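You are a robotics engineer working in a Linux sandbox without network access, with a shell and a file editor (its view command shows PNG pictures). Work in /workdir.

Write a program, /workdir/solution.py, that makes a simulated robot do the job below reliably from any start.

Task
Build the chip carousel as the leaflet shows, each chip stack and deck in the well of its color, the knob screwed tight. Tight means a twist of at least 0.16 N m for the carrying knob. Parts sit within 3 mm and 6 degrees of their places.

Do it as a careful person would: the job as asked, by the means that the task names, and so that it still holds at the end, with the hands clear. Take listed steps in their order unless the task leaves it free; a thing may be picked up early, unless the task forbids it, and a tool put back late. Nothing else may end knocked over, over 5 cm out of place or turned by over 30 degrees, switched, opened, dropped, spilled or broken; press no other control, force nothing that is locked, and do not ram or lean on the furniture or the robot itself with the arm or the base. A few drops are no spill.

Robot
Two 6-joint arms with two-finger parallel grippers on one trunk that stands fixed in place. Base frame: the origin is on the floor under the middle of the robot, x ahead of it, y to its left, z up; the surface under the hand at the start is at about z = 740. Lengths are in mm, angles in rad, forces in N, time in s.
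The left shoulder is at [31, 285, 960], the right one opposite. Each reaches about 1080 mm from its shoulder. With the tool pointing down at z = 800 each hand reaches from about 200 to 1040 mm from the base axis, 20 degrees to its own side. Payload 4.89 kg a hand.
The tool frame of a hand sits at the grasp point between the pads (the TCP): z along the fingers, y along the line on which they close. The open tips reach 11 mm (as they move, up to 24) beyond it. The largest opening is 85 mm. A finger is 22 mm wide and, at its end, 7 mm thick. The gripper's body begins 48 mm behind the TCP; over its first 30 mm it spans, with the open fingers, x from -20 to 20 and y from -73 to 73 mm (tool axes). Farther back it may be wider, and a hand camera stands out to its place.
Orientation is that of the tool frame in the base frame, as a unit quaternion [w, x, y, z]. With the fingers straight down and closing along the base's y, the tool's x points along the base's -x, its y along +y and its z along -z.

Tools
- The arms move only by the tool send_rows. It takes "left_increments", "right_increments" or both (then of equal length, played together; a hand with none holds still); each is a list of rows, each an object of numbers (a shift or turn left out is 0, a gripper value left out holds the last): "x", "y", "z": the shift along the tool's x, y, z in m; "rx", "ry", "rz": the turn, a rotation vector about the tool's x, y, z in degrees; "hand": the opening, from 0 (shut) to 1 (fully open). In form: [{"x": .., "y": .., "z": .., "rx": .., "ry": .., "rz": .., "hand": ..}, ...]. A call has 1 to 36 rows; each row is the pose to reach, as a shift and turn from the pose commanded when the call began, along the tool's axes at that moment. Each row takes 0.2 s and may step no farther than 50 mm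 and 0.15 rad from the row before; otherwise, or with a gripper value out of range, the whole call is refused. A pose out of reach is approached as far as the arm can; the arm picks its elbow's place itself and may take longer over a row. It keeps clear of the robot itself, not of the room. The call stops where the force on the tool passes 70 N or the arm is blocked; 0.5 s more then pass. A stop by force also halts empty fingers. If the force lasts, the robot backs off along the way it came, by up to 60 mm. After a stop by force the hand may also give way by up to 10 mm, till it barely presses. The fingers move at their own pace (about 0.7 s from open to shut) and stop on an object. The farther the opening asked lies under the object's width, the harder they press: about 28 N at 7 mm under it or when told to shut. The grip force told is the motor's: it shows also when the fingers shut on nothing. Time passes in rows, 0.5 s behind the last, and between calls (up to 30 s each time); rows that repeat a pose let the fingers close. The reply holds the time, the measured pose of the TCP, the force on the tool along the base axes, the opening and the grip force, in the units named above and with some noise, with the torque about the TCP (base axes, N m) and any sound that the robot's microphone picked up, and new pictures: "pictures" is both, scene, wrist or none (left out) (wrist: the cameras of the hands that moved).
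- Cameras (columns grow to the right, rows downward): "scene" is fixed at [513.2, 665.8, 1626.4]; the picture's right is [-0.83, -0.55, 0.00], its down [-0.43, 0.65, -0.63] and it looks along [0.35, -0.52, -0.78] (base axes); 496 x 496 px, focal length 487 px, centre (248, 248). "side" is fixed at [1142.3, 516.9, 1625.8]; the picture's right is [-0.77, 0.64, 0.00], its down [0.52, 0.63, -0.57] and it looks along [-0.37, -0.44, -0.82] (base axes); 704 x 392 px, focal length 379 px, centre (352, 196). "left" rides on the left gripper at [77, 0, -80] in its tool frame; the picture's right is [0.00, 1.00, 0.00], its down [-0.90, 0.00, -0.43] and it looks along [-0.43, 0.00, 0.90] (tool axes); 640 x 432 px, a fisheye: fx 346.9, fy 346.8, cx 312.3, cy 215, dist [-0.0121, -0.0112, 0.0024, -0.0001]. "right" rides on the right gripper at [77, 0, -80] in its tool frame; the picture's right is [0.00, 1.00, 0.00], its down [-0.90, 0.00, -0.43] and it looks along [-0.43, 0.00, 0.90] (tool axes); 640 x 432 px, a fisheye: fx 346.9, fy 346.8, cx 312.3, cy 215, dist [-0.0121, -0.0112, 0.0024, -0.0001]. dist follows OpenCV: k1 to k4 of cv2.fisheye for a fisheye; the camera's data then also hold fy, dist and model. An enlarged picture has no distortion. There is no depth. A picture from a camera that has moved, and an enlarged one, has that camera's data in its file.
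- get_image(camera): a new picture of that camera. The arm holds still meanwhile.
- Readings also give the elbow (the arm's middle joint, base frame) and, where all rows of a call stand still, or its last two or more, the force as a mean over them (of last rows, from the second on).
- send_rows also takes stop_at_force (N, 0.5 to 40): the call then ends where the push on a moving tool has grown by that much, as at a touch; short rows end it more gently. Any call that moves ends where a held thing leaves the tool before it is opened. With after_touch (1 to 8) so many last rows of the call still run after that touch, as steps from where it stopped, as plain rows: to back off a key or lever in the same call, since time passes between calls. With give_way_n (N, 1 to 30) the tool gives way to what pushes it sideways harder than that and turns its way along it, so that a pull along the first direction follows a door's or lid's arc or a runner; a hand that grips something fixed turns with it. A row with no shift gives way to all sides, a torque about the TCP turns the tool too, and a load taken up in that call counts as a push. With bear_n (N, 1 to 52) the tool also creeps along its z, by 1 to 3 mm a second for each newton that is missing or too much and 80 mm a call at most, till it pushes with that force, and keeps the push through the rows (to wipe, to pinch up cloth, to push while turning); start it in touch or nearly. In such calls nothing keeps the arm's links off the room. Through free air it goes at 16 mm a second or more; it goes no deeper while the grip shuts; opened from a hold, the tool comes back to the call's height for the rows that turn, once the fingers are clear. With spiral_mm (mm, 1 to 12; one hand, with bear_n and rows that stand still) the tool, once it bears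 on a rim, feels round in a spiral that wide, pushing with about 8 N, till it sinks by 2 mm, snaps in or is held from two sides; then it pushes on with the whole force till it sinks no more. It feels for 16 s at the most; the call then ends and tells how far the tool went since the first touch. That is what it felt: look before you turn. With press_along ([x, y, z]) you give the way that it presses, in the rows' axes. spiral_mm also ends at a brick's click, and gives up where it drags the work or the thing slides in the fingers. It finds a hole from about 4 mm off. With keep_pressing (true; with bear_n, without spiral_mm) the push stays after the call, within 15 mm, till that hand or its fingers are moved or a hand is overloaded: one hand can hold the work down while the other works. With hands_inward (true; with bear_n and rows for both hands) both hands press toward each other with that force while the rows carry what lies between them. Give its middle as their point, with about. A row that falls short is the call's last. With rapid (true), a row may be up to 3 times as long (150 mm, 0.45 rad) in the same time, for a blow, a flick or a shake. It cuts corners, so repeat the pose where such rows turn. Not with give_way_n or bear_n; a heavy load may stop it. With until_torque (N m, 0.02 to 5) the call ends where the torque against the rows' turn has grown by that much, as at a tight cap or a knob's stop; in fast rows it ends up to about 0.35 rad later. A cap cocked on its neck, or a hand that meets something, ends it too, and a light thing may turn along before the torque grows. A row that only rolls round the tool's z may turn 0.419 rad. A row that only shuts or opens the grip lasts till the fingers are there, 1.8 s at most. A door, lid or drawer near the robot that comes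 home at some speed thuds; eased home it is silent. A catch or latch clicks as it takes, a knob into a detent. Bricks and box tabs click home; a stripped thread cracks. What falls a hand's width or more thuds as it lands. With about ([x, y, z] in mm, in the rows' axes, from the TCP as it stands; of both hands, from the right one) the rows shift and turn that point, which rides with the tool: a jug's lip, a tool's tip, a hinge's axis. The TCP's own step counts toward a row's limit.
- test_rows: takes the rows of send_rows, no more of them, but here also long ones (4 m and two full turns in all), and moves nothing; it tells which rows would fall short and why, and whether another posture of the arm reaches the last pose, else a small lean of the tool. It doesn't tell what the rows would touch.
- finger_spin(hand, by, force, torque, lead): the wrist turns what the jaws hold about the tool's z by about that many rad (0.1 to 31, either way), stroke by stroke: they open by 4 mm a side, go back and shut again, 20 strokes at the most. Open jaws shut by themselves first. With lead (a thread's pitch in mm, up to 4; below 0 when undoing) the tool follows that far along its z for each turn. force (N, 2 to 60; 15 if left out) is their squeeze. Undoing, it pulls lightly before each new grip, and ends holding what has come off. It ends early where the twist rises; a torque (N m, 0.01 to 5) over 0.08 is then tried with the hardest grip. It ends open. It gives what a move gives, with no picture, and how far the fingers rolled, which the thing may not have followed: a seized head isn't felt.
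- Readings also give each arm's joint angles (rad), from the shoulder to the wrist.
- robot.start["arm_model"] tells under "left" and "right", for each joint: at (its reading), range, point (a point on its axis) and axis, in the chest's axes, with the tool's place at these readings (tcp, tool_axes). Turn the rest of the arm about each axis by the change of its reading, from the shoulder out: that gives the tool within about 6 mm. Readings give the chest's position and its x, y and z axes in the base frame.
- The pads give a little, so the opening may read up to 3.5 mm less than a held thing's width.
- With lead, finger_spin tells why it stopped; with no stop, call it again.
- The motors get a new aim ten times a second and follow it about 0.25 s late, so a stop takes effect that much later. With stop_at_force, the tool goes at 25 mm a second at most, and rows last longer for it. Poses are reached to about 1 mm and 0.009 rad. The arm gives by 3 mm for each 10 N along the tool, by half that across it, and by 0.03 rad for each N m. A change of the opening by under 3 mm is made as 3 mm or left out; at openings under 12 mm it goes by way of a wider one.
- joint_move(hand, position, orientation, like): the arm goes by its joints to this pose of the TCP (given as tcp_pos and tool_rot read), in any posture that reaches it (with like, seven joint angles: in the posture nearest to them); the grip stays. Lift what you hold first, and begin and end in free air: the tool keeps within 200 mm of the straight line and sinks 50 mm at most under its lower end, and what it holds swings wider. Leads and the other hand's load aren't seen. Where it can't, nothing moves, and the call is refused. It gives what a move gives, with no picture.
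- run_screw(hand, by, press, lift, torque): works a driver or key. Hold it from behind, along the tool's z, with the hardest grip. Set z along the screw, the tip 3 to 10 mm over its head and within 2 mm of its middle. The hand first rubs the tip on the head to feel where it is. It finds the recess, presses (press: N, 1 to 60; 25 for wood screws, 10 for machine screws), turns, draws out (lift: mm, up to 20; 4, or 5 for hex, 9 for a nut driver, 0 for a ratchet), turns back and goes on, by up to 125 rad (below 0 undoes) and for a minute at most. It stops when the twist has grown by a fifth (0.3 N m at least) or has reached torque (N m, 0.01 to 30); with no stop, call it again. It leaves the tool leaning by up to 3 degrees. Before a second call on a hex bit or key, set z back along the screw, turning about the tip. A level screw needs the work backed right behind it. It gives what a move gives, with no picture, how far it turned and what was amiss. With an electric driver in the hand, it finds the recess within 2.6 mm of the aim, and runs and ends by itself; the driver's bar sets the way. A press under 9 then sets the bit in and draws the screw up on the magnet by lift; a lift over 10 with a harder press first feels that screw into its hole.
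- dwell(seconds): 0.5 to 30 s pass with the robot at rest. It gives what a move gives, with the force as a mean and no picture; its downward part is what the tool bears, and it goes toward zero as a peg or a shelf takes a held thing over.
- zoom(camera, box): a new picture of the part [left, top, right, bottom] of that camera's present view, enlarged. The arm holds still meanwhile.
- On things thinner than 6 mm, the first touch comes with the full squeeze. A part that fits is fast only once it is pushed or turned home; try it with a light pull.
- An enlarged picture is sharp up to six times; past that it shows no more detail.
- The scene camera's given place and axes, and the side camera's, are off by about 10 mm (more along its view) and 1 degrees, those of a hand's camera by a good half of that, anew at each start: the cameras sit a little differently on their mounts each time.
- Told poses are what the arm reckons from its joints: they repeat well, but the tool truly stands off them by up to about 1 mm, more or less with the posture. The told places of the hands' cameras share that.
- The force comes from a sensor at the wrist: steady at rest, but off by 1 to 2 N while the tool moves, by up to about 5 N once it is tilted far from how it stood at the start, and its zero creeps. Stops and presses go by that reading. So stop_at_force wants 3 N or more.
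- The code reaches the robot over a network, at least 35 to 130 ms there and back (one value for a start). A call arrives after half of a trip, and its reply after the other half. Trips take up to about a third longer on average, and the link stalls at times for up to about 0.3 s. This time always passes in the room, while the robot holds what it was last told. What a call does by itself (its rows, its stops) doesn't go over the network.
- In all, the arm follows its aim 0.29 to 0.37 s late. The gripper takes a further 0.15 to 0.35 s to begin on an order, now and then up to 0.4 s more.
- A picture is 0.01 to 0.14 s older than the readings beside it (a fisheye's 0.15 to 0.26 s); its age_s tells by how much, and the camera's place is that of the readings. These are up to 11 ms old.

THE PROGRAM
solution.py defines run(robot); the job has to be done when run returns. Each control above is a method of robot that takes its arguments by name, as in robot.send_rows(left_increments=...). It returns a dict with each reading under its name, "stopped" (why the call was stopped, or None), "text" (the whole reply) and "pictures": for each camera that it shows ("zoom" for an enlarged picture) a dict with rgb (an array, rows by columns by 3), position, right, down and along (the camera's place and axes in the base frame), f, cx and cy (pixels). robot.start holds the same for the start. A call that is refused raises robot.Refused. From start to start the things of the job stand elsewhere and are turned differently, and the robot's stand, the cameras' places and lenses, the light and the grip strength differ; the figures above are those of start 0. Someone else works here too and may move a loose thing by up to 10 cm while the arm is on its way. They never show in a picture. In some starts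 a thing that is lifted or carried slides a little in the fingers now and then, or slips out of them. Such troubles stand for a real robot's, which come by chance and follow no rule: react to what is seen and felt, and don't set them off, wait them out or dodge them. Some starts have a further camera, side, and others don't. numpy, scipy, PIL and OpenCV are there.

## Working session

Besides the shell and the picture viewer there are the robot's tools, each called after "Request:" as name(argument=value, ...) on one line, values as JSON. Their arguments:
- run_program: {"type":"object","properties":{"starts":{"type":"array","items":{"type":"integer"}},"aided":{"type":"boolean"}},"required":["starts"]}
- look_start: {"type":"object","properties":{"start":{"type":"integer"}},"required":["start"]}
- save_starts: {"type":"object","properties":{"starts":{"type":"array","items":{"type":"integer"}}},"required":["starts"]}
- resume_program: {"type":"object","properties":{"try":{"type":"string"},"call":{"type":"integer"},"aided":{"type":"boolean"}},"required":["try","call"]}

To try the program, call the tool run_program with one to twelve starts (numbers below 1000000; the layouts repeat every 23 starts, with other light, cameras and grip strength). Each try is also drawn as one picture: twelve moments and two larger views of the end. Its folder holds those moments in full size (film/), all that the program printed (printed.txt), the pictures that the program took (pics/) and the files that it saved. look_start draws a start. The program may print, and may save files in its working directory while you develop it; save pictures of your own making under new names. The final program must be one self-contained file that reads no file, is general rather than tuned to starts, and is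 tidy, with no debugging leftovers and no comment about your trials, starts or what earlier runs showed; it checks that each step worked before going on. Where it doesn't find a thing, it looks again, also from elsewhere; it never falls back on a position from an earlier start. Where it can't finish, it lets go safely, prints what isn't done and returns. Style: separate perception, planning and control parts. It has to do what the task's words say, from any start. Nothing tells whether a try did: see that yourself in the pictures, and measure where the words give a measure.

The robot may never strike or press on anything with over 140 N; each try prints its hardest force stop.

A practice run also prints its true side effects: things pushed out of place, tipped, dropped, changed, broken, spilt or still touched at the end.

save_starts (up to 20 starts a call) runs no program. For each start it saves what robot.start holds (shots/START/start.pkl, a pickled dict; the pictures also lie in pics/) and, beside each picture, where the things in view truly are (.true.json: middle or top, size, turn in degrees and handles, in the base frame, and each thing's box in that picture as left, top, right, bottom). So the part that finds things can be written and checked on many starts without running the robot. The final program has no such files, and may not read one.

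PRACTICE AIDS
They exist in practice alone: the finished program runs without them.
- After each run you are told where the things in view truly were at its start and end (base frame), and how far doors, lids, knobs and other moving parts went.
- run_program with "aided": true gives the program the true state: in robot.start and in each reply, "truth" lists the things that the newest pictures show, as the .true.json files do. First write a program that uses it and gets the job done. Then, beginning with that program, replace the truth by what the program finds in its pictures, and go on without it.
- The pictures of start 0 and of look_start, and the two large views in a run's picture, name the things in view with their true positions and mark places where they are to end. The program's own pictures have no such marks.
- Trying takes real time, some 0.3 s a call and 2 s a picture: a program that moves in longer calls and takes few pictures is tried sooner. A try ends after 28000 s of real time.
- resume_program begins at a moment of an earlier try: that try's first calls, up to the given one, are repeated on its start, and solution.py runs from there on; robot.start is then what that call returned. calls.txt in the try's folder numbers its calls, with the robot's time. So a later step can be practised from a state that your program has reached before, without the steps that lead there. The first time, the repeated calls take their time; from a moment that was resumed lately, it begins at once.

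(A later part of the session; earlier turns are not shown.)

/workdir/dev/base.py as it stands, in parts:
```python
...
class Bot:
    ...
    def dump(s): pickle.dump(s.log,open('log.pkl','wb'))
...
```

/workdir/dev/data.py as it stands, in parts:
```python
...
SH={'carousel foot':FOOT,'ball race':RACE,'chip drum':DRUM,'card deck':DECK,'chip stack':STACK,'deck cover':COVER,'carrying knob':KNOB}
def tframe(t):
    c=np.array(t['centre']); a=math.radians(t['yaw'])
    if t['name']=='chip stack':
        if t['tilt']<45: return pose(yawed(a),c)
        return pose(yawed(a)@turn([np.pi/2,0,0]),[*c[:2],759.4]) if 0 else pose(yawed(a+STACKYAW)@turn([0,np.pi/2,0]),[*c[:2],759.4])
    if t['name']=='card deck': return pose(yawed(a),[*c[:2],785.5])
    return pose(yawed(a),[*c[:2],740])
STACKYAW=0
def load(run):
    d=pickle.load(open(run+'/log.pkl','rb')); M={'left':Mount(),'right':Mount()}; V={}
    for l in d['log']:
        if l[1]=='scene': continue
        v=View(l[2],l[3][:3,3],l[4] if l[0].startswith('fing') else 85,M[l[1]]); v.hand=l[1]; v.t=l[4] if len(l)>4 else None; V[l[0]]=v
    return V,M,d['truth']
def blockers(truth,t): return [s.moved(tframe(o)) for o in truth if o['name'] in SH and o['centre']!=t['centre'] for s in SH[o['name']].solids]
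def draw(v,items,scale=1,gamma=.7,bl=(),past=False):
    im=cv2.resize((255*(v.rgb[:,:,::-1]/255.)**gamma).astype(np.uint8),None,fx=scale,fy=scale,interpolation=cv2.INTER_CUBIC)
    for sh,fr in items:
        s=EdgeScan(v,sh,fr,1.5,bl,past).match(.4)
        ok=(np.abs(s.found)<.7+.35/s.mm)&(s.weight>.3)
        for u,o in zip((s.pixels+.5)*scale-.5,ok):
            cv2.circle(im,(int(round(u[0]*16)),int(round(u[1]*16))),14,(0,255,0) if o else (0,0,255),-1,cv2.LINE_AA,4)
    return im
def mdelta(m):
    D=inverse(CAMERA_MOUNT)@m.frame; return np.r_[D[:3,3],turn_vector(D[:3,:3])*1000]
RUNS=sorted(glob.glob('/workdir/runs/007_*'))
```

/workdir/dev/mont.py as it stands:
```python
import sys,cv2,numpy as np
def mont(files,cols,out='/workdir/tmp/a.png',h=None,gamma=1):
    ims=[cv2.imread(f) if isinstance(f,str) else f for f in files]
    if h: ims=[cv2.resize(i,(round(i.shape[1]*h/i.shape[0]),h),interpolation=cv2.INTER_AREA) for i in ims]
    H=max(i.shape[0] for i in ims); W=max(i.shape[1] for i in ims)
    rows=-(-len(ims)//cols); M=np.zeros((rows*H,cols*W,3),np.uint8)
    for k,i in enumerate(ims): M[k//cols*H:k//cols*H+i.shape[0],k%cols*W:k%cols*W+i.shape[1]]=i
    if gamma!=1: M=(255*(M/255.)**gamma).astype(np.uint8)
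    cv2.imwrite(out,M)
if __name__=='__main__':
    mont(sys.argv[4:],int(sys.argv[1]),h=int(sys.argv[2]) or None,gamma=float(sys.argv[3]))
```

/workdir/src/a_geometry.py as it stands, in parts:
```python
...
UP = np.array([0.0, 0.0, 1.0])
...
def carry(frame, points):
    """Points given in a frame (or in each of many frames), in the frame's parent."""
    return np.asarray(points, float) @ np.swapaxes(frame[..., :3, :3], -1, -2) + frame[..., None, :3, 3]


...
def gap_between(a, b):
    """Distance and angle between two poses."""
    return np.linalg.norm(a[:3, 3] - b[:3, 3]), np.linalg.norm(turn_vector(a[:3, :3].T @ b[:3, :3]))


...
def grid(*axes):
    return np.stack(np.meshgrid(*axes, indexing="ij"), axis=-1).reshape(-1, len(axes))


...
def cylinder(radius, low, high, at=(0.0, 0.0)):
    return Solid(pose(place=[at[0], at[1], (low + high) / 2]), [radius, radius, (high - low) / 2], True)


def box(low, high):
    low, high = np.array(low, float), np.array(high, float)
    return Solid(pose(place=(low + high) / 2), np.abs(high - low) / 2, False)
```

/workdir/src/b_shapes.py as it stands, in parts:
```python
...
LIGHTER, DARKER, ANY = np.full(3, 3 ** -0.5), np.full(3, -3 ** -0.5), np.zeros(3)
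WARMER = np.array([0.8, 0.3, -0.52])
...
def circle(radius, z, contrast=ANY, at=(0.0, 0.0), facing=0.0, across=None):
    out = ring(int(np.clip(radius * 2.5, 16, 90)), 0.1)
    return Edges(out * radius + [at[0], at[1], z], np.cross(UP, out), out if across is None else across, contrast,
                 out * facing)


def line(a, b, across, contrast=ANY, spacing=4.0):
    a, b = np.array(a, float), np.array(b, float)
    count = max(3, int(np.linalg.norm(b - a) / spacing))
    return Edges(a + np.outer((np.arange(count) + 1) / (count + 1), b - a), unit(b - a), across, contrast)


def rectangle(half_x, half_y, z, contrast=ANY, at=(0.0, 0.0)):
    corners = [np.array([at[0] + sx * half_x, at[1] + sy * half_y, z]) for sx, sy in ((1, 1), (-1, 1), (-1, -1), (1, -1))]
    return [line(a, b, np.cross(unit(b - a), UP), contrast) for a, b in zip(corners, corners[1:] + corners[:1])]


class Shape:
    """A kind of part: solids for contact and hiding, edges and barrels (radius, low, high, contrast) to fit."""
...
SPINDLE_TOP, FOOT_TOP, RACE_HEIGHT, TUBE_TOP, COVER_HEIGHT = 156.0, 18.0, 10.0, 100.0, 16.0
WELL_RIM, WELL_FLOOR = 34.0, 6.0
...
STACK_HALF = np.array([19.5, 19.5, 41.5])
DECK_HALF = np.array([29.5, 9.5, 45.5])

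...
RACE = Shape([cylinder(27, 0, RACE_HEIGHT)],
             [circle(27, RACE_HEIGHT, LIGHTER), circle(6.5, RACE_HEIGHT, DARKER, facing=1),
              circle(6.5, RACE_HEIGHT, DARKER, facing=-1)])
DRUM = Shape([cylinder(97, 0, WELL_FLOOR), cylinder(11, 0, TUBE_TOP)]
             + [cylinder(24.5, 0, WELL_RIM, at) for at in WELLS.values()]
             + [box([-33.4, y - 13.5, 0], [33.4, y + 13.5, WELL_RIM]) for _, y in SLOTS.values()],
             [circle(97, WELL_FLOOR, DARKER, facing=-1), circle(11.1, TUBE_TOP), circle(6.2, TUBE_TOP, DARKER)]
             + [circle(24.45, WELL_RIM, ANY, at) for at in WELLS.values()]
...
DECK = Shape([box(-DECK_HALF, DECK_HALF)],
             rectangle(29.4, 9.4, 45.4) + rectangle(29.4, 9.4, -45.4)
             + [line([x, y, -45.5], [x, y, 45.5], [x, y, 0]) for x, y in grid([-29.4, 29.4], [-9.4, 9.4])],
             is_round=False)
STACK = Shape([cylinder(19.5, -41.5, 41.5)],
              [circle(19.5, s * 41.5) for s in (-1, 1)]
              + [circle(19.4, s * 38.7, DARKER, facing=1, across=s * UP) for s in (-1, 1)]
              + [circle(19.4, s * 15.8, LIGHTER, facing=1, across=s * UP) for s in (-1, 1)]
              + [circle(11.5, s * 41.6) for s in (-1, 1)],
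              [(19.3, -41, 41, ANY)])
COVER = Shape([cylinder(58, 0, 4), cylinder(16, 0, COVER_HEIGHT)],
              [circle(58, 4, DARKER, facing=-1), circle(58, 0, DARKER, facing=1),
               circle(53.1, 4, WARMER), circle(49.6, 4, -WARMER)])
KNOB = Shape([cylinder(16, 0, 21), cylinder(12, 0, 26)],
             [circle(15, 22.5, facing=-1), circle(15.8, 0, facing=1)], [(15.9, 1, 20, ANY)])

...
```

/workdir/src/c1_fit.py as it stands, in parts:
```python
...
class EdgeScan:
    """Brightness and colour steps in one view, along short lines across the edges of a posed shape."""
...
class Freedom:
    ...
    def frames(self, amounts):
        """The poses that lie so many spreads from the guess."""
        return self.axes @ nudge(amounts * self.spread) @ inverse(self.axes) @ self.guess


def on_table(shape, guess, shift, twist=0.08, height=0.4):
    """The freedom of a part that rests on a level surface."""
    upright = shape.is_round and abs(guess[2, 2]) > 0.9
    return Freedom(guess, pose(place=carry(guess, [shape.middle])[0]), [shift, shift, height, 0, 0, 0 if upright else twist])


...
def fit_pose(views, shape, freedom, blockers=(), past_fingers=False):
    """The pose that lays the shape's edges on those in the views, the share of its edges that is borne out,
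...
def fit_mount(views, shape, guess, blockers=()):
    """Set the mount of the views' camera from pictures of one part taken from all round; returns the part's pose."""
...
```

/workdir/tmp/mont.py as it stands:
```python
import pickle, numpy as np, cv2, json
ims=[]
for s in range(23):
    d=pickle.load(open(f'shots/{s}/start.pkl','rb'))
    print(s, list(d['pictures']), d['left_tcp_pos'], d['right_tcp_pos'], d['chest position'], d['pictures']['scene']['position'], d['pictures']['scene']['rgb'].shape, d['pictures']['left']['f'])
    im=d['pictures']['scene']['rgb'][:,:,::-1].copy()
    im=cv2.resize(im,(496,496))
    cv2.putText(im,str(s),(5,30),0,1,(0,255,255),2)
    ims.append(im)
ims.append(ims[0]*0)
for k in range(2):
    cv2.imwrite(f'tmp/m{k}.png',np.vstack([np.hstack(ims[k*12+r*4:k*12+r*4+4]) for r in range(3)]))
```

```bash
cd /workdir && sed -i 's/^STACKYAW=0/STACKYAW=np.pi\/2/' dev/data.py && cat > tmp/t2.py <<'E'
exec(open('/workdir/dev/data.py').read())
for run in RUNS:
    V,M,truth=load(run)
    out=run[-7:]
    for h in('left','right'):
        vs=[V[k] for k in V if k.startswith('cal'+h)]
        t=vs[0].t; sh=SH[t['name']]; g=tframe(t); t0=time.time()
        f=fit_mount(vs,sh,g,blockers(truth,t))
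        sup=[fit_pose([v],sh,on_table(sh,f,.5,.01,.2),blockers(truth,t))[1] for v in vs]
        print(out,h,t['name'],len(vs),mdelta(M[h]),'err',f[:3,3]-g[:3,3],np.round(np.degrees(gap_between(f,g)[1]),1),np.array(sup),round(time.time()-t0,2))
E
python tmp/t2.py
```

```text
start24 left chip drum 6 [ 3.04  2.09 -8.08 -6.93 -0.95 -0.34] err [-0.26 -0.28 -0.22] 0.2 [0.81 0.7  0.77 0.7  0.77 0.69] 2.1
start24 right chip stack 6 [  3.09  -8.83   3.04  -2.46   9.03 -12.83] err [-0.78 -0.51 -0.54] 0.3 [0.68 0.68 0.59 0.69 0.54 0.66] 0.61
start25 left chip drum 6 [  6.38  -1.45   6.79  -3.13 -11.69   6.85] err [0.01 0.27 0.25] 0.1 [0.86 0.77 0.81 0.77 0.83 0.75] 1.76
start25 right card deck 6 [  3.96   1.36 -10.78   1.11   5.16   2.6 ] err [ 0.06 -0.22 -1.49] 0.2 [0.93 0.96 0.9  0.92 0.74 0.91] 0.4
start26 left chip drum 6 [ 0.47 -3.4  -3.29 -1.95  6.99  1.  ] err [-0.1   0.14 -0.25] 0.4 [0.76 0.68 0.76 0.7  0.8  0.68] 1.92
start26 right chip stack 6 [-2.36 -4.87  2.71 -6.35 -0.4  -1.21] err [-0.96  0.26  0.07] 0.3 [0.6  0.69 0.62 0.57 0.67 0.67] 0.55
start27 left chip drum 6 [ 6.81 -9.31 -3.4  -8.09 -3.72  2.5 ] err [-0.29 -0.29 -0.65] 0.1 [0.79 0.69 0.77 0.7  0.79 0.69] 1.66
start27 right chip stack 6 [-0.91 -0.03  3.15 -9.66  3.94 -5.78] err [-0.42  0.37 -0.51] 0.1 [0.48 0.51 0.49 0.42 0.56 0.51] 0.59
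start28 left chip drum 6 [-8.83 -0.24 -1.46 -5.69  6.91 -9.97] err [-0.78  0.04 -0.68] 0.0 [0.84 0.75 0.81 0.76 0.85 0.74] 1.64
start28 right chip stack 6 [ -3.43  -3.15   1.03  -9.94  -2.15 -17.3 ] err [0.77 0.14 1.55] 0.6 [0.65 0.54 0.52 0.65 0.46 0.6 ] 0.58
start29 left chip drum 6 [ 2.75 -0.82  8.9  -6.86 -2.31 -4.04] err [1.62 0.87 0.  ] 0.4 [0.79 0.7  0.75 0.69 0.78 0.68] 1.55
start29 right card deck 6 [ -2.66  -3.84 -11.79   3.46  -2.45 -10.78] err [ 0.55  0.15 -0.31] 0.2 [0.88 0.87 0.85 0.94 0.92 0.92] 0.35
start30 left chip drum 6 [ 1.36  2.83  6.6  -8.93 -5.63 -7.43] err [ 0.37  1.57 -0.54] 0.4 [0.85 0.75 0.81 0.74 0.83 0.73] 1.93
start30 right chip stack 6 [-2.41  2.03 -1.23 -3.65  0.68 -0.55] err [ 0.4  -0.92 -0.09] 0.5 [0.66 0.7  0.65 0.67 0.6  0.67] 0.77
start31 left chip drum 6 [ 2.08 -3.49 -4.01 -1.84 -4.74 10.87] err [ 0.    0.11 -1.27] 0.8 [0.79 0.69 0.78 0.71 0.8  0.69] 1.84
start31 right chip stack 6 [ -0.57  -2.06   4.28   6.43 -11.23   6.45] err [ 0.14 -0.16 -0.58] 0.7 [0.49 0.59 0.55 0.52 0.47 0.59] 0.6
start32 left chip drum 6 [ -1.38   3.04 -13.8   -7.46  -6.85  10.  ] err [ 0.47 -0.13  0.91] 0.1 [0.87 0.75 0.81 0.76 0.83 0.73] 1.82
start32 right card deck 6 [ 1.72 -1.68 13.15 -3.56 -1.6   6.97] err [-0.12  0.01 -0.72] 0.3 [0.92 0.96 0.84 0.87 0.82 0.9 ] 0.44
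start38 left chip drum 6 [ 1.94 -0.8  -6.12 -2.38 -3.22 14.99] err [ 0.26 -0.23 -1.33] 0.2 [0.78 0.68 0.78 0.71 0.79 0.69] 1.99
start38 right chip stack 6 [  2.12  -7.     2.97  -5.01 -16.6   -5.9 ] err [ 0.24 -0.99 -0.61] 0.0 [0.59 0.56 0.63 0.57 0.48 0.61] 0.61
start40 left chip drum 6 [ -3.65  -0.72  10.82  -3.1    2.98 -23.43] err [ 0.33 -0.69 -1.12] 1.1 [0.8  0.68 0.76 0.72 0.8  0.69] 2.12
start40 right chip stack 6 [ 1.44  5.14 13.84 -7.16  0.21 -7.15] err [ 0.36 -0.37 -0.2 ] 6.5 [0.53 0.69 0.6  0.62 0.61 0.67] 0.61
start41 left chip drum 6 [  3.18 -10.68   2.03  -3.76  -2.97  -0.2 ] err [-1.02  0.29 -1.96] 0.4 [0.86 0.76 0.81 0.74 0.83 0.73] 1.95
start41 right chip stack 6 [-3.68 -6.74 -2.18  2.45  6.83 -6.15] err [-0.14 -0.13 -0.84] 3.3 [0.68 0.54 0.46 0.58 0.58 0.61] 0.59
```

View /workdir/start0/pics/000_scene.png

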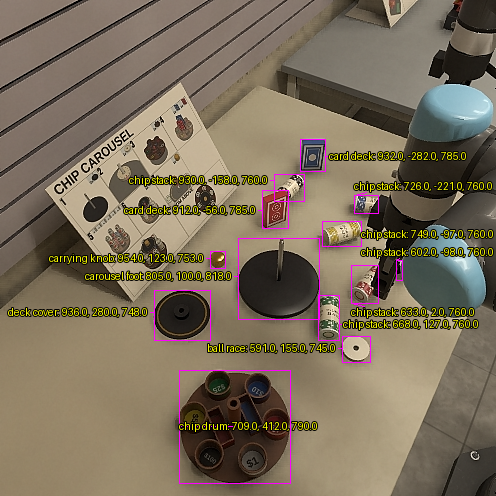

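```bash
cd /workdir && cat > tmp/t3.py <<'E'
exec(open('/workdir/dev/data.py').read())
import collections
res=collections.defaultdict(list); ims=[]; mounts={}
rng=np.random.default_rng(1)
for run in RUNS:
    V,M,truth=load(run)
    for h in('left','right'):
        vs=[V[k] for k in V if k.startswith('cal'+h)]
        t=vs[0].t; sh=SH[t['name']]; g=tframe(t)
        f=fit_mount(vs,sh,g,blockers(truth,t)); mounts[run,h]=M[h].frame
    for k,v in V.items():
        if not k.startswith('near'): continue
        t=v.t; sh=SH[t['name']]; g=tframe(t)
        fr=on_table(sh,g,3,.05); g2=fr.frames(rng.normal(size=6)*[1,1,0,0,0,1])
        t0=time.time();f,sup,n=fit_pose([v],sh,on_table(sh,g2,4),blockers(truth,t))
        d=carry(f,[sh.middle])[0]-carry(g,[sh.middle])[0]
        res[t['name']].append([*d,np.degrees(gap_between(f,g)[1]),sup,n,time.time()-t0])
        if np.linalg.norm(d)>2.2 or np.degrees(gap_between(f,g)[1])>2: print(run[-7:],k,np.array(res[t['name']][-1]))
        if run==RUNS[0]: ims.append(draw(v,[(sh,f)],bl=blockers(truth,t)))
for k,r in res.items(): print(k,len(r),np.mean(r,0),np.std(r,0))
pickle.dump(mounts,open('tmp/mounts.pkl','wb'))
mont(ims,4,h=480)
E
python tmp/t3.py
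```

```text
start25 near3 chip stack [  4.12  -3.61  -0.01   4.09   0.17 259.     0.04]
start27 near6 chip stack [  0.39   0.73   0.43   2.95   0.57 259.     0.05]
start28 near7 chip stack [  0.67   0.05   0.42   3.2    0.6  259.     0.05]
start28 near8 card deck [  0.84   0.94  -0.9    2.97   0.6  120.     0.03]
start28 near5 chip stack [ -1.85   7.12  -0.07   1.52   0.15 259.     0.05]
start28 near6 chip stack [ -1.17   0.49   0.56   3.29   0.64 259.     0.05]
start29 near3 chip stack [ -0.23  -1.26   0.62   3.87   0.5  260.     0.04]
start30 near3 chip stack [ -0.09  -0.63  -0.05   2.23   0.58 215.     0.04]
start30 near9 card deck [  0.09  -1.55  -0.04   4.06   0.72 120.     0.03]
start30 near5 chip stack [  0.55   0.96   0.21  18.9    0.72 259.     0.05]
start31 near3 chip stack [  4.56  -8.01  -0.02  11.34   0.13 264.     0.05]
start31 near9 card deck [  2.26  -0.4   -0.72   0.54   0.66 106.     0.02]
start31 near4 chip stack [ -0.9    0.74   0.19   2.35   0.58 264.     0.05]
start38 near8 card deck [ 1.61 -0.23 -2.54  0.07  0.86 98.    0.03]
start38 near7 chip stack [ -0.98   0.93   0.09   7.98   0.6  259.     0.05]
start40 near6 chip stack [  0.3   -0.54  -0.19   6.66   0.62 259.     0.09]
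start40 near8 card deck [  0.9    0.28  -2.31   0.18   0.55 120.     0.03]
start40 near5 chip stack [ -1.36  -1.36   0.08   2.79   0.58 259.     0.05]
start40 near7 chip stack [ -1.27   0.08  -0.22   4.51   0.67 259.     0.05]
start41 near4 chip stack [ -0.09  -1.6   -0.53  10.09   0.56 259.     0.06]
start41 near6 chip stack [ -0.52  -0.22  -0.45   3.23   0.59 259.     0.05]
start41 near0 carousel foot [ -0.75   2.14  -0.15   0.     0.77 174.     0.03]
start41 near1 ball race [-1.25  1.08 -1.62  0.    0.9  83.    0.03]
start41 near5 chip stack [ -1.83   1.31   0.21   0.16   0.63 259.     0.05]
start41 near7 chip stack [ -1.9    1.76  -0.14   0.21   0.68 264.     0.06]
start41 near11 deck cover [ -1.51   1.63  -0.77   0.     0.64 270.     0.04]
start41 near12 carrying knob [-1.7   2.53  0.04  0.    0.83 52.    0.02]
chip stack 72 [ -0.36  -0.09   0.2    1.66   0.56 249.79   0.05] [ 1.08  1.55  0.36  2.98  0.1  17.59  0.01]
card deck 24 [  0.18  -0.05  -0.71   1.01   0.73 115.96   0.03] [0.83 0.71 0.62 0.93 0.08 8.57 0.01]
carousel foot 12 [ -0.04   0.35  -0.15   0.     0.88 173.58   0.03] [0.79 0.78 0.34 0.   0.05 0.49 0.  ]
ball race 12 [-0.09  0.3  -0.79  0.    0.89 83.    0.03] [0.67 0.51 0.43 0.   0.01 0.   0.  ]
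deck cover 12 [ -0.13   0.36   0.06   0.     0.65 270.     0.04] [0.74 0.69 0.54 0.   0.02 0.   0.01]
carrying knob 12 [-0.16  0.28  0.23  0.    0.75 51.92  0.02] [0.77 0.83 0.22 0.   0.04 0.64 0.01]
```

View /workdir/tmp/a.png

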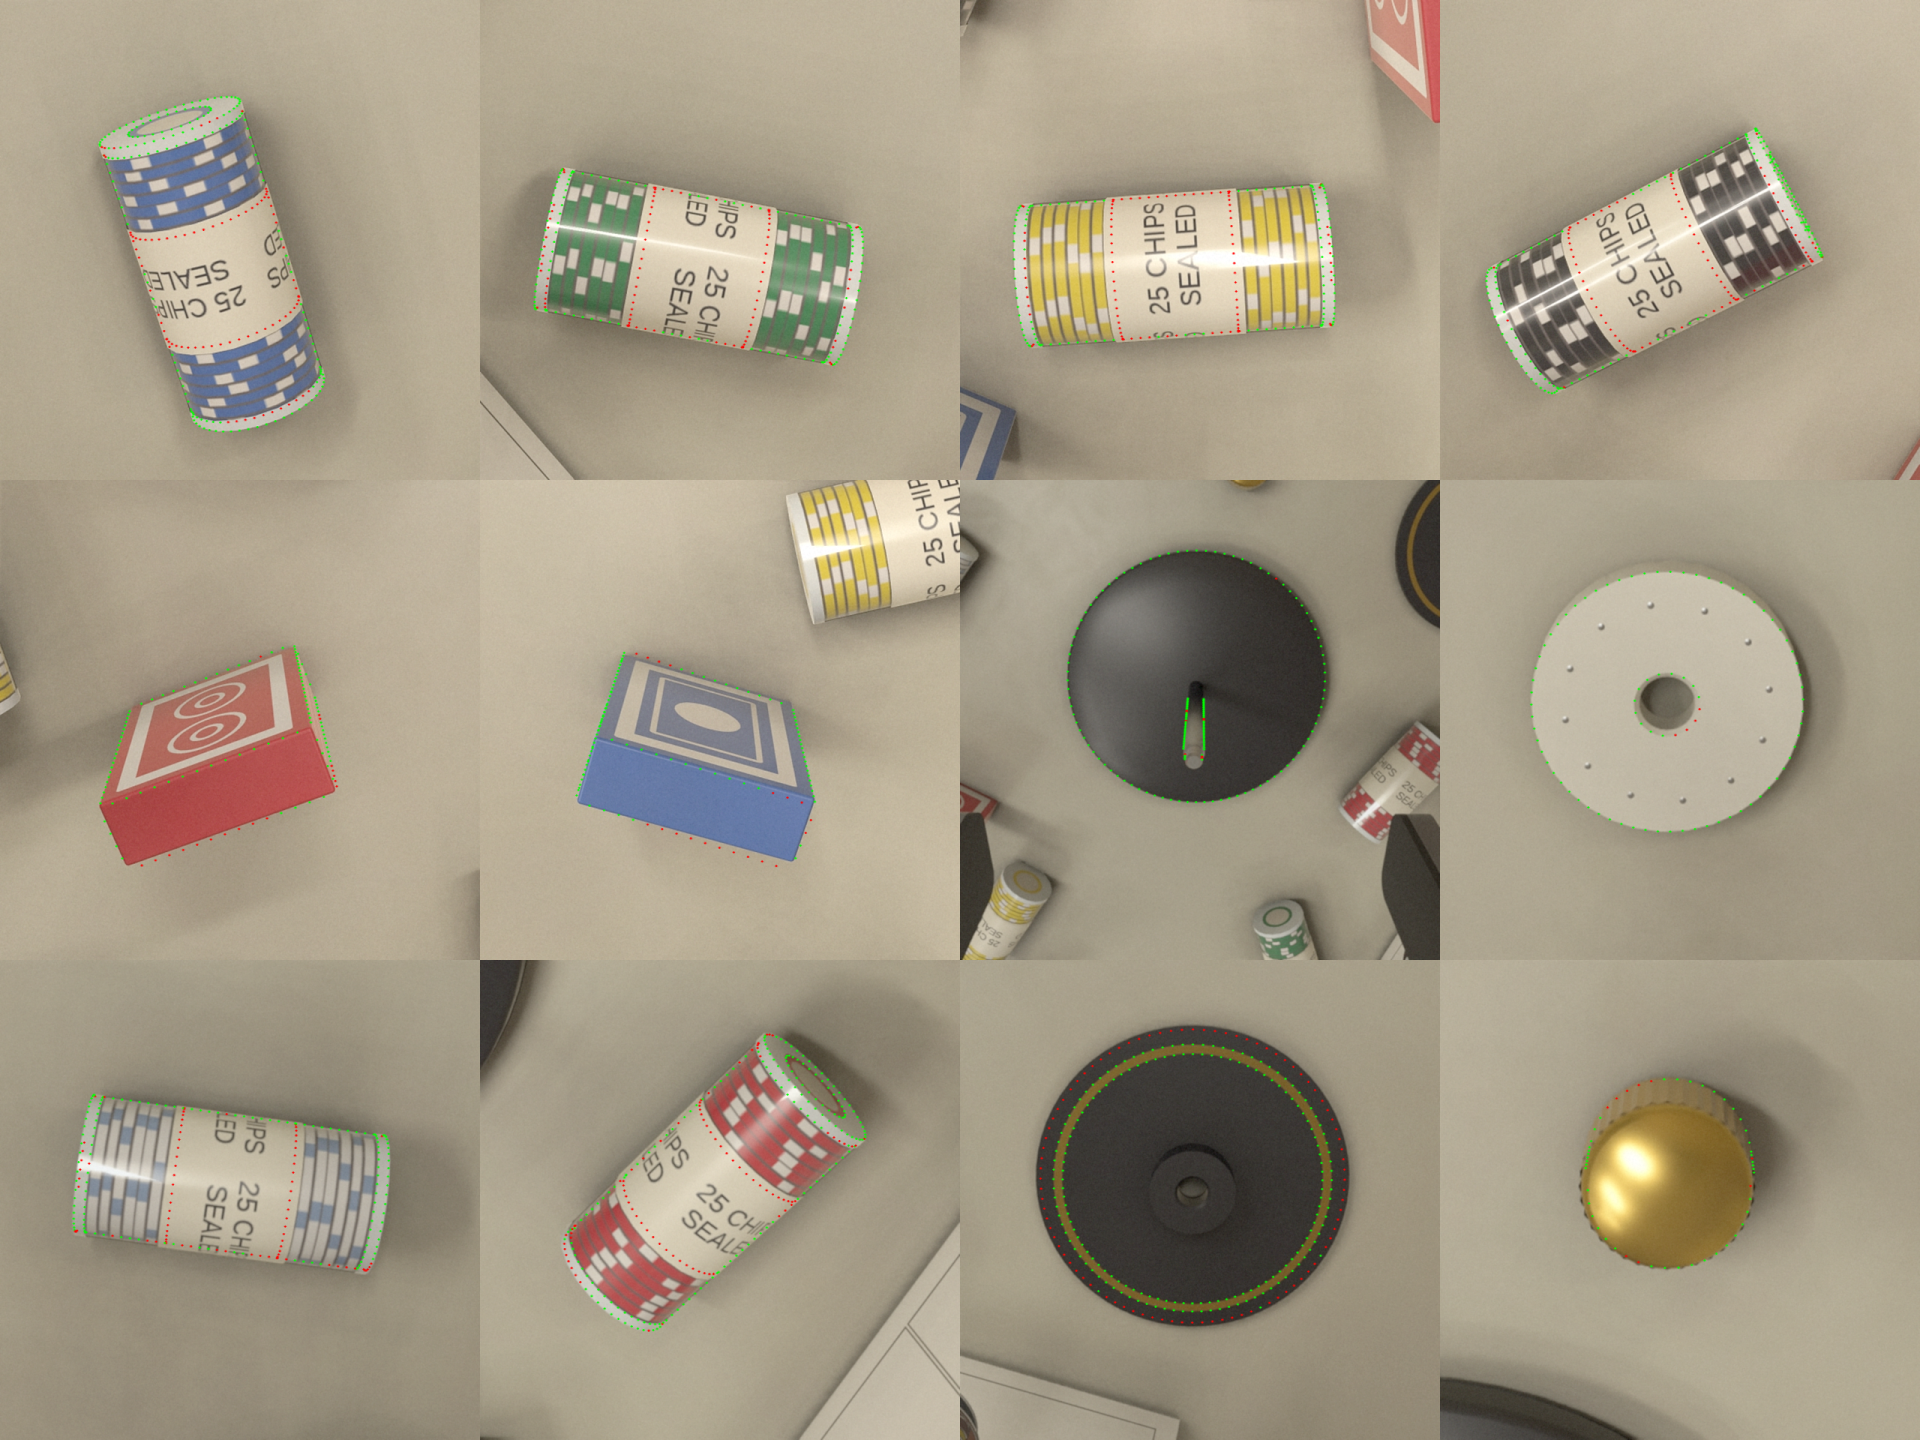

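```bash
cd /workdir && cat >> dev/data.py <<'E'
def loadcal(run):
    V,M,truth=load(run); mounts=pickle.load(open('/workdir/tmp/mounts.pkl','rb'))
    for h in M: M[h].frame=mounts[run,h]
    return V,M,truth
E
cat > tmp/t4.py <<'E'
exec(open('/workdir/dev/data.py').read())
D=[loadcal(r) for r in RUNS]
def cases(name):
    for V,M,truth in D:
        for k,v in V.items():
            if (k.startswith('near') or k.startswith('cal')) and v.t['name']==name: yield v,tframe(v.t),blockers(truth,v.t)
def tune(name,make,p,steps):
    C=list(cases(name))[:48]
    sh=make(*p); F=[fit_pose([v],sh,on_table(sh,g,2.5),b)[0] for v,g,b in C]
    def score(p):
        sh=make(*p); s=0
        for (v,g,b),f in zip(C,F):
            e=EdgeScan(v,sh,f,.5,b); s+=np.sqrt(e.strength[:,len(e.offsets)//2]).mean() if len(e.points) else 0
        return s/len(C)
    p=list(p)
    for it in range(2):
        for i,st in enumerate(steps):
            c=[p[i]+st*k for k in range(-6,7)]; sc=[score(p[:i]+[x]+p[i+1:]) for x in c]; p[i]=c[int(np.argmax(sc))]
        sh=make(*p); R=[fit_pose([v],sh,on_table(sh,f,1,height=.3),b) for (v,g,b),f in zip(C,F)]; F=[r[0] for r in R]
        print(name,np.array(p),np.mean([r[1] for r in R]))
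tune('chip stack',lambda r,h,c,l,r1,r2,rb:Shape([cylinder(19.5,-41.5,41.5)],[circle(r,s*h) for s in(-1,1)]+[circle(r,s*c,DARKER,facing=1,across=s*UP) for s in(-1,1)]+[circle(r,s*l,LIGHTER,facing=1,across=s*UP) for s in(-1,1)]+[circle(r1,s*h,DARKER) for s in(-1,1)]+[circle(r2,s*h,LIGHTER) for s in(-1,1)],[(rb,-41,41,ANY)]),[19.5,41.5,38.5,17.4,11.5,9.5,19.4],[.15,.2,.2,.2,.3,.3,.15])
tune('card deck',lambda a,b,h:Shape([box([-a,-b,-h],[a,b,h])],rectangle(a,b,h)+rectangle(a,b,-h)+[line([x,y,-h],[x,y,h],[x,y,0]) for x,y in grid([-a,a],[-b,b])],is_round=False),[29.3,9,45.3],[.15,.15,.2])
tune('deck cover',lambda r,h,a,b,hr,hh,ho:Shape([cylinder(r,0,h),cylinder(hr,0,hh)],[circle(r,h,DARKER,facing=-1),circle(r,0,DARKER,facing=1),circle(a,h,WARMER),circle(b,h,-WARMER),circle(hr,hh),circle(ho,hh)]),[60,4,53.1,49.6,16,16,6],[.2,.25,.15,.15,.2,.3,.2])
tune('carrying knob',lambda r,h,r2,h2,rb:Shape([cylinder(16,0,21),cylinder(12,0,26)],[circle(r,h,facing=-1),circle(r2,h2,facing=1),circle(rb,0,facing=1)],[(rb,1,20,ANY)]),[15,22.5,15,20,15.9],[.2,.4,.2,.5,.15])
tune('carousel foot',lambda r,h,r0,rs,rt:Shape(FOOT.solids,[circle(r,h,DARKER,facing=-1),circle(r0,0,DARKER,facing=1)],[(rs,45,142,ANY),(rt,145,155,ANY)]),[89.4,11,89.8,5,4],[.2,.5,.2,.1,.15])
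tune('ball race',lambda r,h,a,b:Shape(RACE.solids,[circle(r,h,LIGHTER),circle(a,h,DARKER,facing=1),circle(b,h,DARKER,facing=-1)]),[27,10,6.5,6.5],[.1,.3,.15,.15])
tune('chip drum',lambda R,H,rt,ht,rh,ro,ri,hw,a,b,rw,ys:Shape(DRUM.solids,[circle(R,H,DARKER,facing=-1),circle(R,0,DARKER,facing=1),circle(rt,ht),circle(rh,ht,DARKER)]+[circle(ro,hw,ANY,at*rw/73.9) for at in WELLS.values()]+[circle(ri,hw,DARKER,at*rw/73.9) for at in WELLS.values()]+[e for s in(-1,1) for e in rectangle(a,b,hw,LIGHTER,(0,s*ys))],[(rt,45,98,ANY)],is_round=False),[97,6,11.1,100,6.2,24.45,22,34,33.4,13.5,73.9,29],[.3,.5,.1,.3,.1,.1,.1,.2,.1,.1,.1,.1])
E
time python tmp/t4.py
```

```text
chip stack [19.65 41.5  38.3  18.   11.5   8.9  18.5 ] 0.8291978
chip stack [19.65 41.5  38.3  18.   11.5   8.9  17.6 ] 0.8290992
card deck [29.3  9.  45.3] 0.84241325
card deck [29.3  9.  45.3] 0.8457898
deck cover [59.8   4.   53.1  49.75 16.   16.    6.6 ] 0.9171818
deck cover [59.8   4.   53.1  49.75 16.   15.7   6.6 ] 0.9177999
carrying knob [15.  22.5 16.  20.  15.9] 0.7425377
carrying knob [15.2  22.1  16.   19.5  16.05] 0.77176434
carousel foot [89.4 11.  89.6  5.   3.1] 0.89391035
carousel foot [89.4 11.  89.6  5.   2.2] 0.89259815
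ball race [27.   10.    5.75  5.6 ] 0.948669
ball race [27.   10.    5.75  5.3 ] 0.95949787
chip drum [ 98.8    6.    11.1  100.     5.6   24.45  22.    34.    33.4   13.4   73.9   28.9 ] 0.78786224
chip drum [98.8   6.   11.1  99.4   5.4  24.45 22.   34.   33.4  13.4  73.9  29.  ] 0.7942424
real	3m18.484s
user	3m37.402s
sys	0m5.998s
```

```bash
cd /workdir && python - <<'E'
import re
s=open('src/b_shapes.py').read()
s=s.replace('DECK_HALF = np.array([29.5, 9.5, 45.5])','DECK_HALF = np.array([29.3, 9.1, 45.3])')
s=s.replace('''circle(6.5, RACE_HEIGHT, DARKER, facing=1),
              circle(6.5, RACE_HEIGHT, DARKER, facing=-1)])''','''circle(5.7, RACE_HEIGHT, DARKER, facing=1)])''')
s=s.replace('cylinder(97, 0, WELL_FLOOR)','cylinder(99, 0, WELL_FLOOR)').replace('circle(97, WELL_FLOOR, DARKER, facing=-1)','circle(98.8, WELL_FLOOR, DARKER, facing=-1), circle(98.8, 0, DARKER, facing=1),\n             ').replace('circle(6.2, TUBE_TOP, DARKER)','circle(5.5, TUBE_TOP - 0.8, DARKER)')
s=s.replace('rectangle(29.4, 9.4, 45.4) + rectangle(29.4, 9.4, -45.4)','rectangle(29.3, 9.0, 45.3) + rectangle(29.3, 9.0, -45.3)').replace('[x, y, -45.5], [x, y, 45.5]','[x, y, -45.3], [x, y, 45.3]').replace('grid([-29.4, 29.4], [-9.4, 9.4])','grid([-29.3, 29.3], [-9.0, 9.0])')
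s=s.replace('circle(19.5, s * 41.5)','circle(19.6, s * 41.5)').replace('circle(19.4, s * 38.7','circle(19.6, s * 38.3').replace('circle(19.4, s * 15.8','circle(19.6, s * 18.0').replace('[circle(11.5, s * 41.6) for s in (-1, 1)]','[circle(11.5, s * 41.5, DARKER) for s in (-1, 1)]').replace('(19.3, -41, 41, ANY)','(19.45, -41, 41, ANY)')
s=s.replace('cylinder(58, 0, 4)','cylinder(60, 0, 4)').replace('circle(58, 4,','circle(59.8, 4,').replace('circle(58, 0,','circle(59.8, 0,').replace('circle(49.6, 4, -WARMER)]','circle(49.75, 4, -WARMER), circle(16, COVER_HEIGHT)]')
s=s.replace('[circle(15, 22.5, facing=-1), circle(15.8, 0, facing=1)], [(15.9, 1, 20, ANY)]','[circle(15.2, 22.1, facing=-1), circle(16, 19.5, facing=1), circle(16, 0, facing=1)], [(16, 1, 19, ANY)]')
open('src/b_shapes.py','w').write(s)
E
python tmp/t3.py | tail -30; cat > tmp/t5.py <<'E'
exec(open('/workdir/dev/data.py').read())
ims=[]
for i,r in enumerate(RUNS):
    V,M,truth=load(r); ims.append(V[['surveyright2','surveyleft0','surveyleft1','surveyright1'][i%4]].rgb[:,:,::-1])
mont(ims,3)
E
python tmp/t5.py
```

```text
Traceback (most recent call last):
  File "/workdir/tmp/t3.py", line 1, in <module>
    exec(open('/workdir/dev/data.py').read())
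    ~~~~^^^^^^^^^^^^^^^^^^^^^^^^^^^^^^^^^^^^^
  File "<string>", line 4, in <module>
  File "/workdir/src/b_shapes.py", line 77
    , circle(11.1, TUBE_TOP), circle(5.5, TUBE_TOP - 0.8, DARKER)]
    ^
SyntaxError: invalid syntax
Traceback (most recent call last):
  File "/workdir/tmp/t5.py", line 1, in <module>
    exec(open('/workdir/dev/data.py').read())
    ~~~~^^^^^^^^^^^^^^^^^^^^^^^^^^^^^^^^^^^^^
  File "<string>", line 4, in <module>
  File "/workdir/src/b_shapes.py", line 77
    , circle(11.1, TUBE_TOP), circle(5.5, TUBE_TOP - 0.8, DARKER)]
    ^
SyntaxError: invalid syntax
```

View /workdir/tmp/a.png

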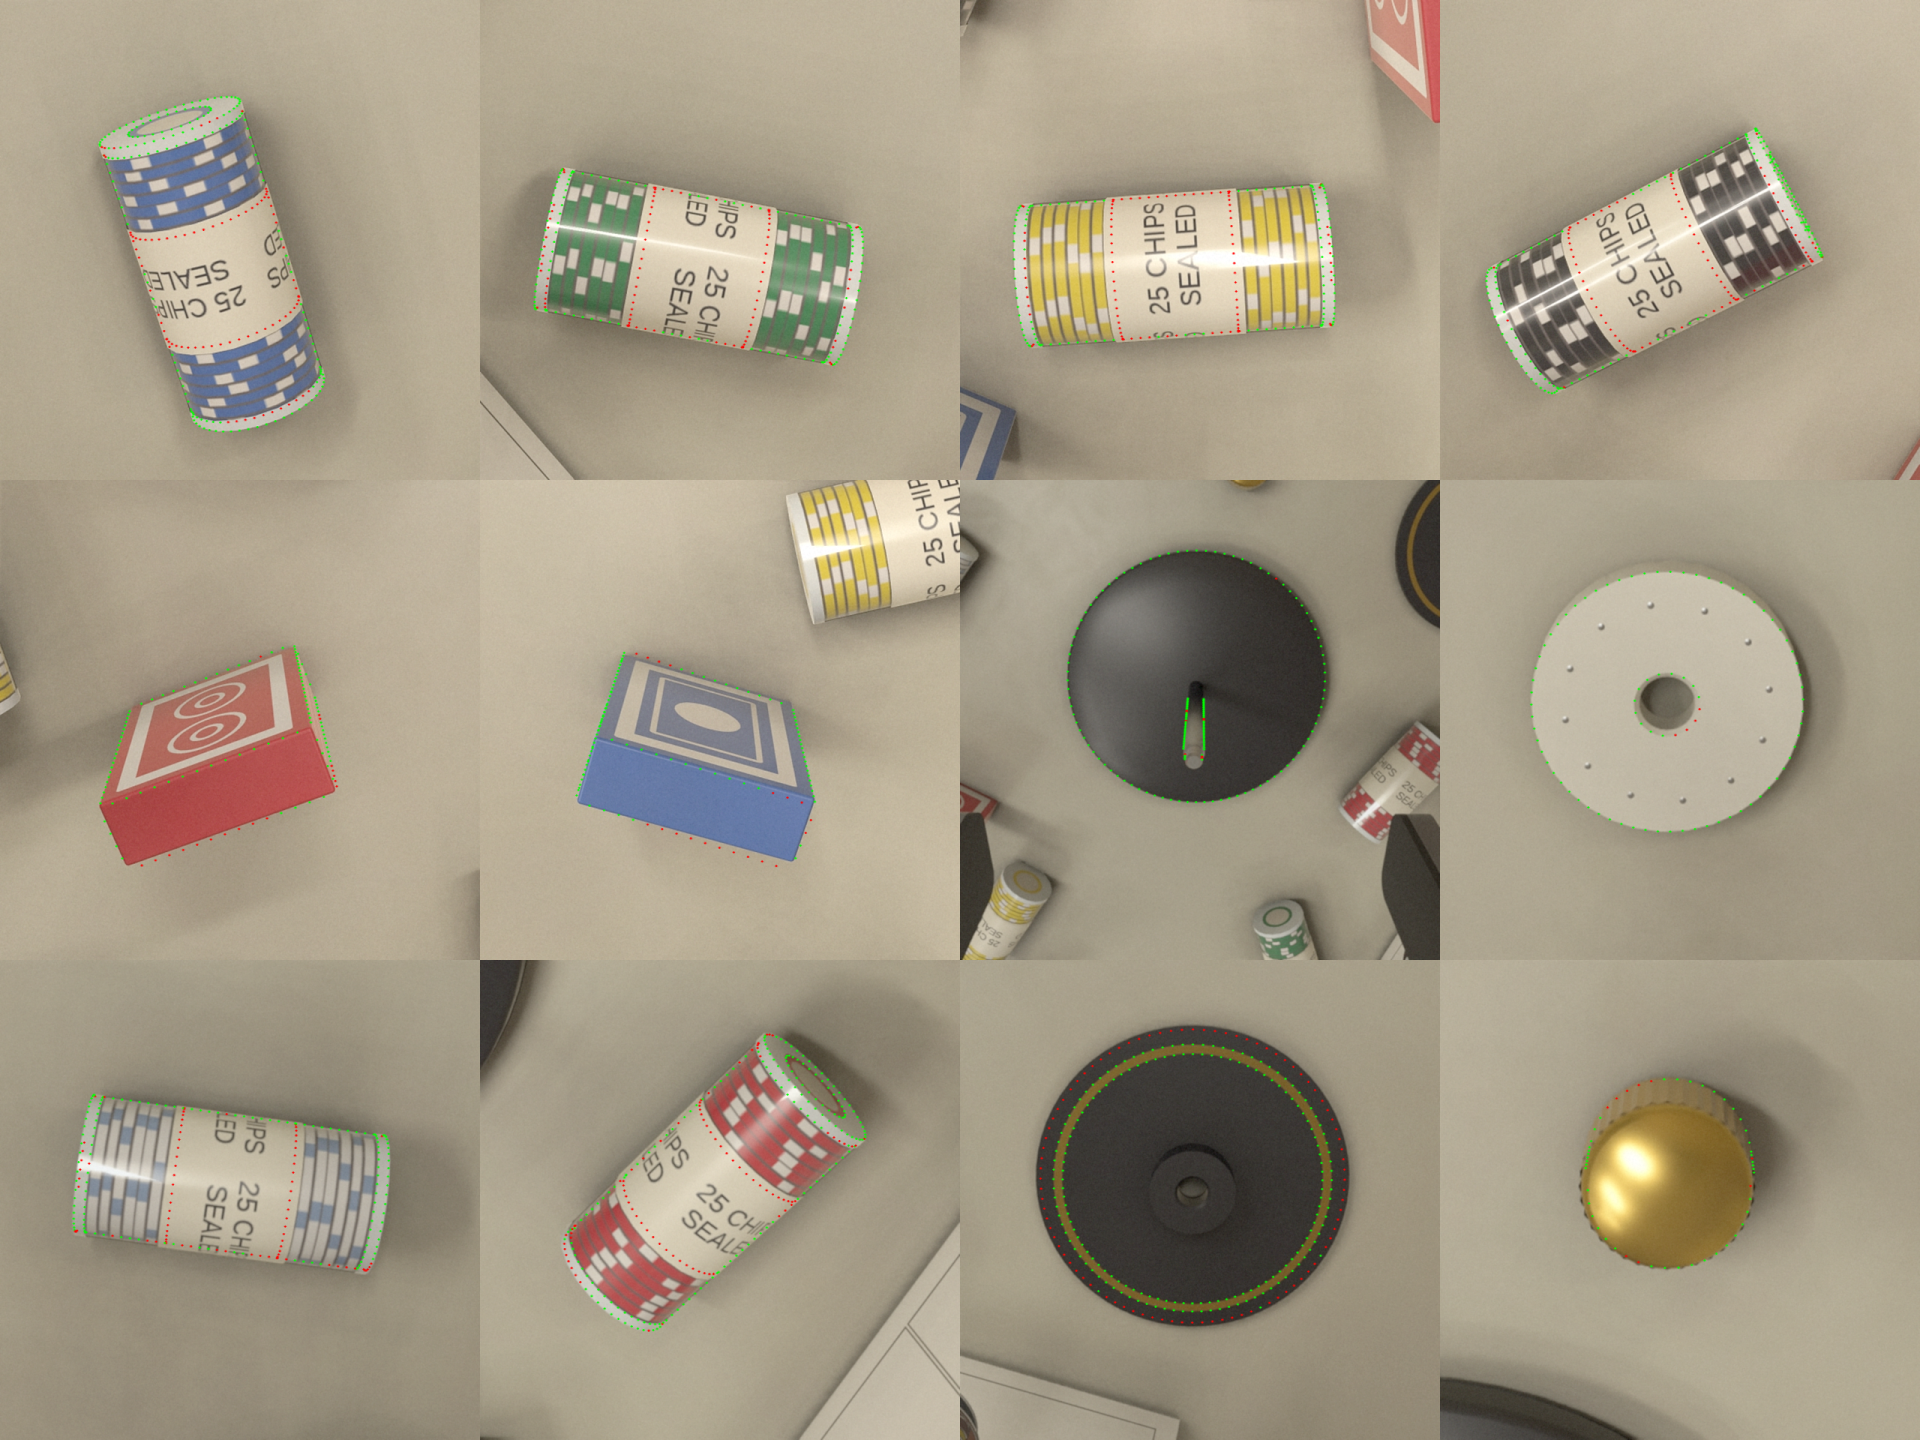

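```bash
cd /workdir && sed -i 's/^             , circle(11.1/              circle(11.1/' src/b_shapes.py && python tmp/t3.py | tail -32 && python tmp/t5.py
```

```text
start25 near3 chip stack [  1.25  -4.65  -0.01   7.48   0.16 265.     0.05]
start25 near9 card deck [ -1.15   0.71  -0.3    2.25   0.78 120.     0.03]
start27 near6 chip stack [  0.24   0.76   0.96   2.9    0.74 265.     0.05]
start28 near7 chip stack [  0.25  -0.07   0.24   2.09   0.8  261.     0.05]
start28 near5 chip stack [  2.01   4.77  -0.     0.98   0.16 261.     0.04]
start28 near6 chip stack [ -1.13   0.51   1.04   3.31   0.83 261.     0.05]
start29 near3 chip stack [  0.68  -0.75   1.39   3.75   0.84 261.     0.05]
start30 near3 chip stack [  0.22  -0.71   0.17   2.3    0.81 216.     0.05]
start30 near5 chip stack [  0.87   1.31   0.87  18.91   0.83 261.     0.05]
start31 near3 chip stack [  4.08   5.26  -0.03   8.28   0.13 261.     0.05]
start31 near4 chip stack [ -0.93   0.84   0.68   2.02   0.8  262.     0.05]
start38 near7 chip stack [ -0.96   0.61   0.56   8.11   0.81 261.     0.06]
start40 near6 chip stack [  0.44  -0.52  -0.29   6.35   0.86 261.     0.05]
start40 near5 chip stack [ -1.18  -1.1    0.53   2.7    0.82 265.     0.05]
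start40 near7 chip stack [ -0.92   0.25   0.39   4.66   0.78 265.     0.05]
start41 near4 chip stack [  0.15  -1.61  -0.2   10.28   0.82 265.     0.04]
start41 near6 chip stack [ -0.33  -0.17  -0.29   3.43   0.76 265.     0.05]
start41 near0 carousel foot [ -0.78   2.16  -0.11   0.     0.76 174.     0.03]
start41 near1 ball race [-1.2   1.08 -1.67  0.    0.97 75.    0.02]
start41 near7 chip stack [ -1.8    1.64   0.09   0.18   0.82 262.     0.04]
start41 near11 deck cover [ -1.3    1.75  -1.43   0.     0.95 310.     0.04]
start41 near12 carrying knob [-1.53  2.19 -0.35  0.    0.81 71.    0.02]
chip stack 72 [ -0.34   0.04   0.3    1.6    0.77 252.04   0.05] [ 0.93  1.26  0.65  2.94  0.14 18.31  0.01]
card deck 24 [ -0.04  -0.02  -0.51   0.57   0.82 115.25   0.03] [0.75 0.78 0.67 0.49 0.06 8.95 0.  ]
carousel foot 12 [ -0.07   0.36  -0.27   0.     0.88 173.67   0.03] [0.8  0.8  0.31 0.   0.05 0.62 0.  ]
ball race 12 [-0.07  0.3  -0.8   0.    0.96 74.75  0.03] [0.66 0.51 0.44 0.   0.01 0.43 0.  ]
deck cover 12 [  0.01   0.44  -0.36   0.     0.93 310.     0.05] [0.73 0.7  0.67 0.   0.02 0.   0.01]
carrying knob 12 [-0.19  0.08  0.14  0.    0.76 71.    0.02] [0.66 0.77 0.27 0.   0.04 0.82 0.  ]
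```

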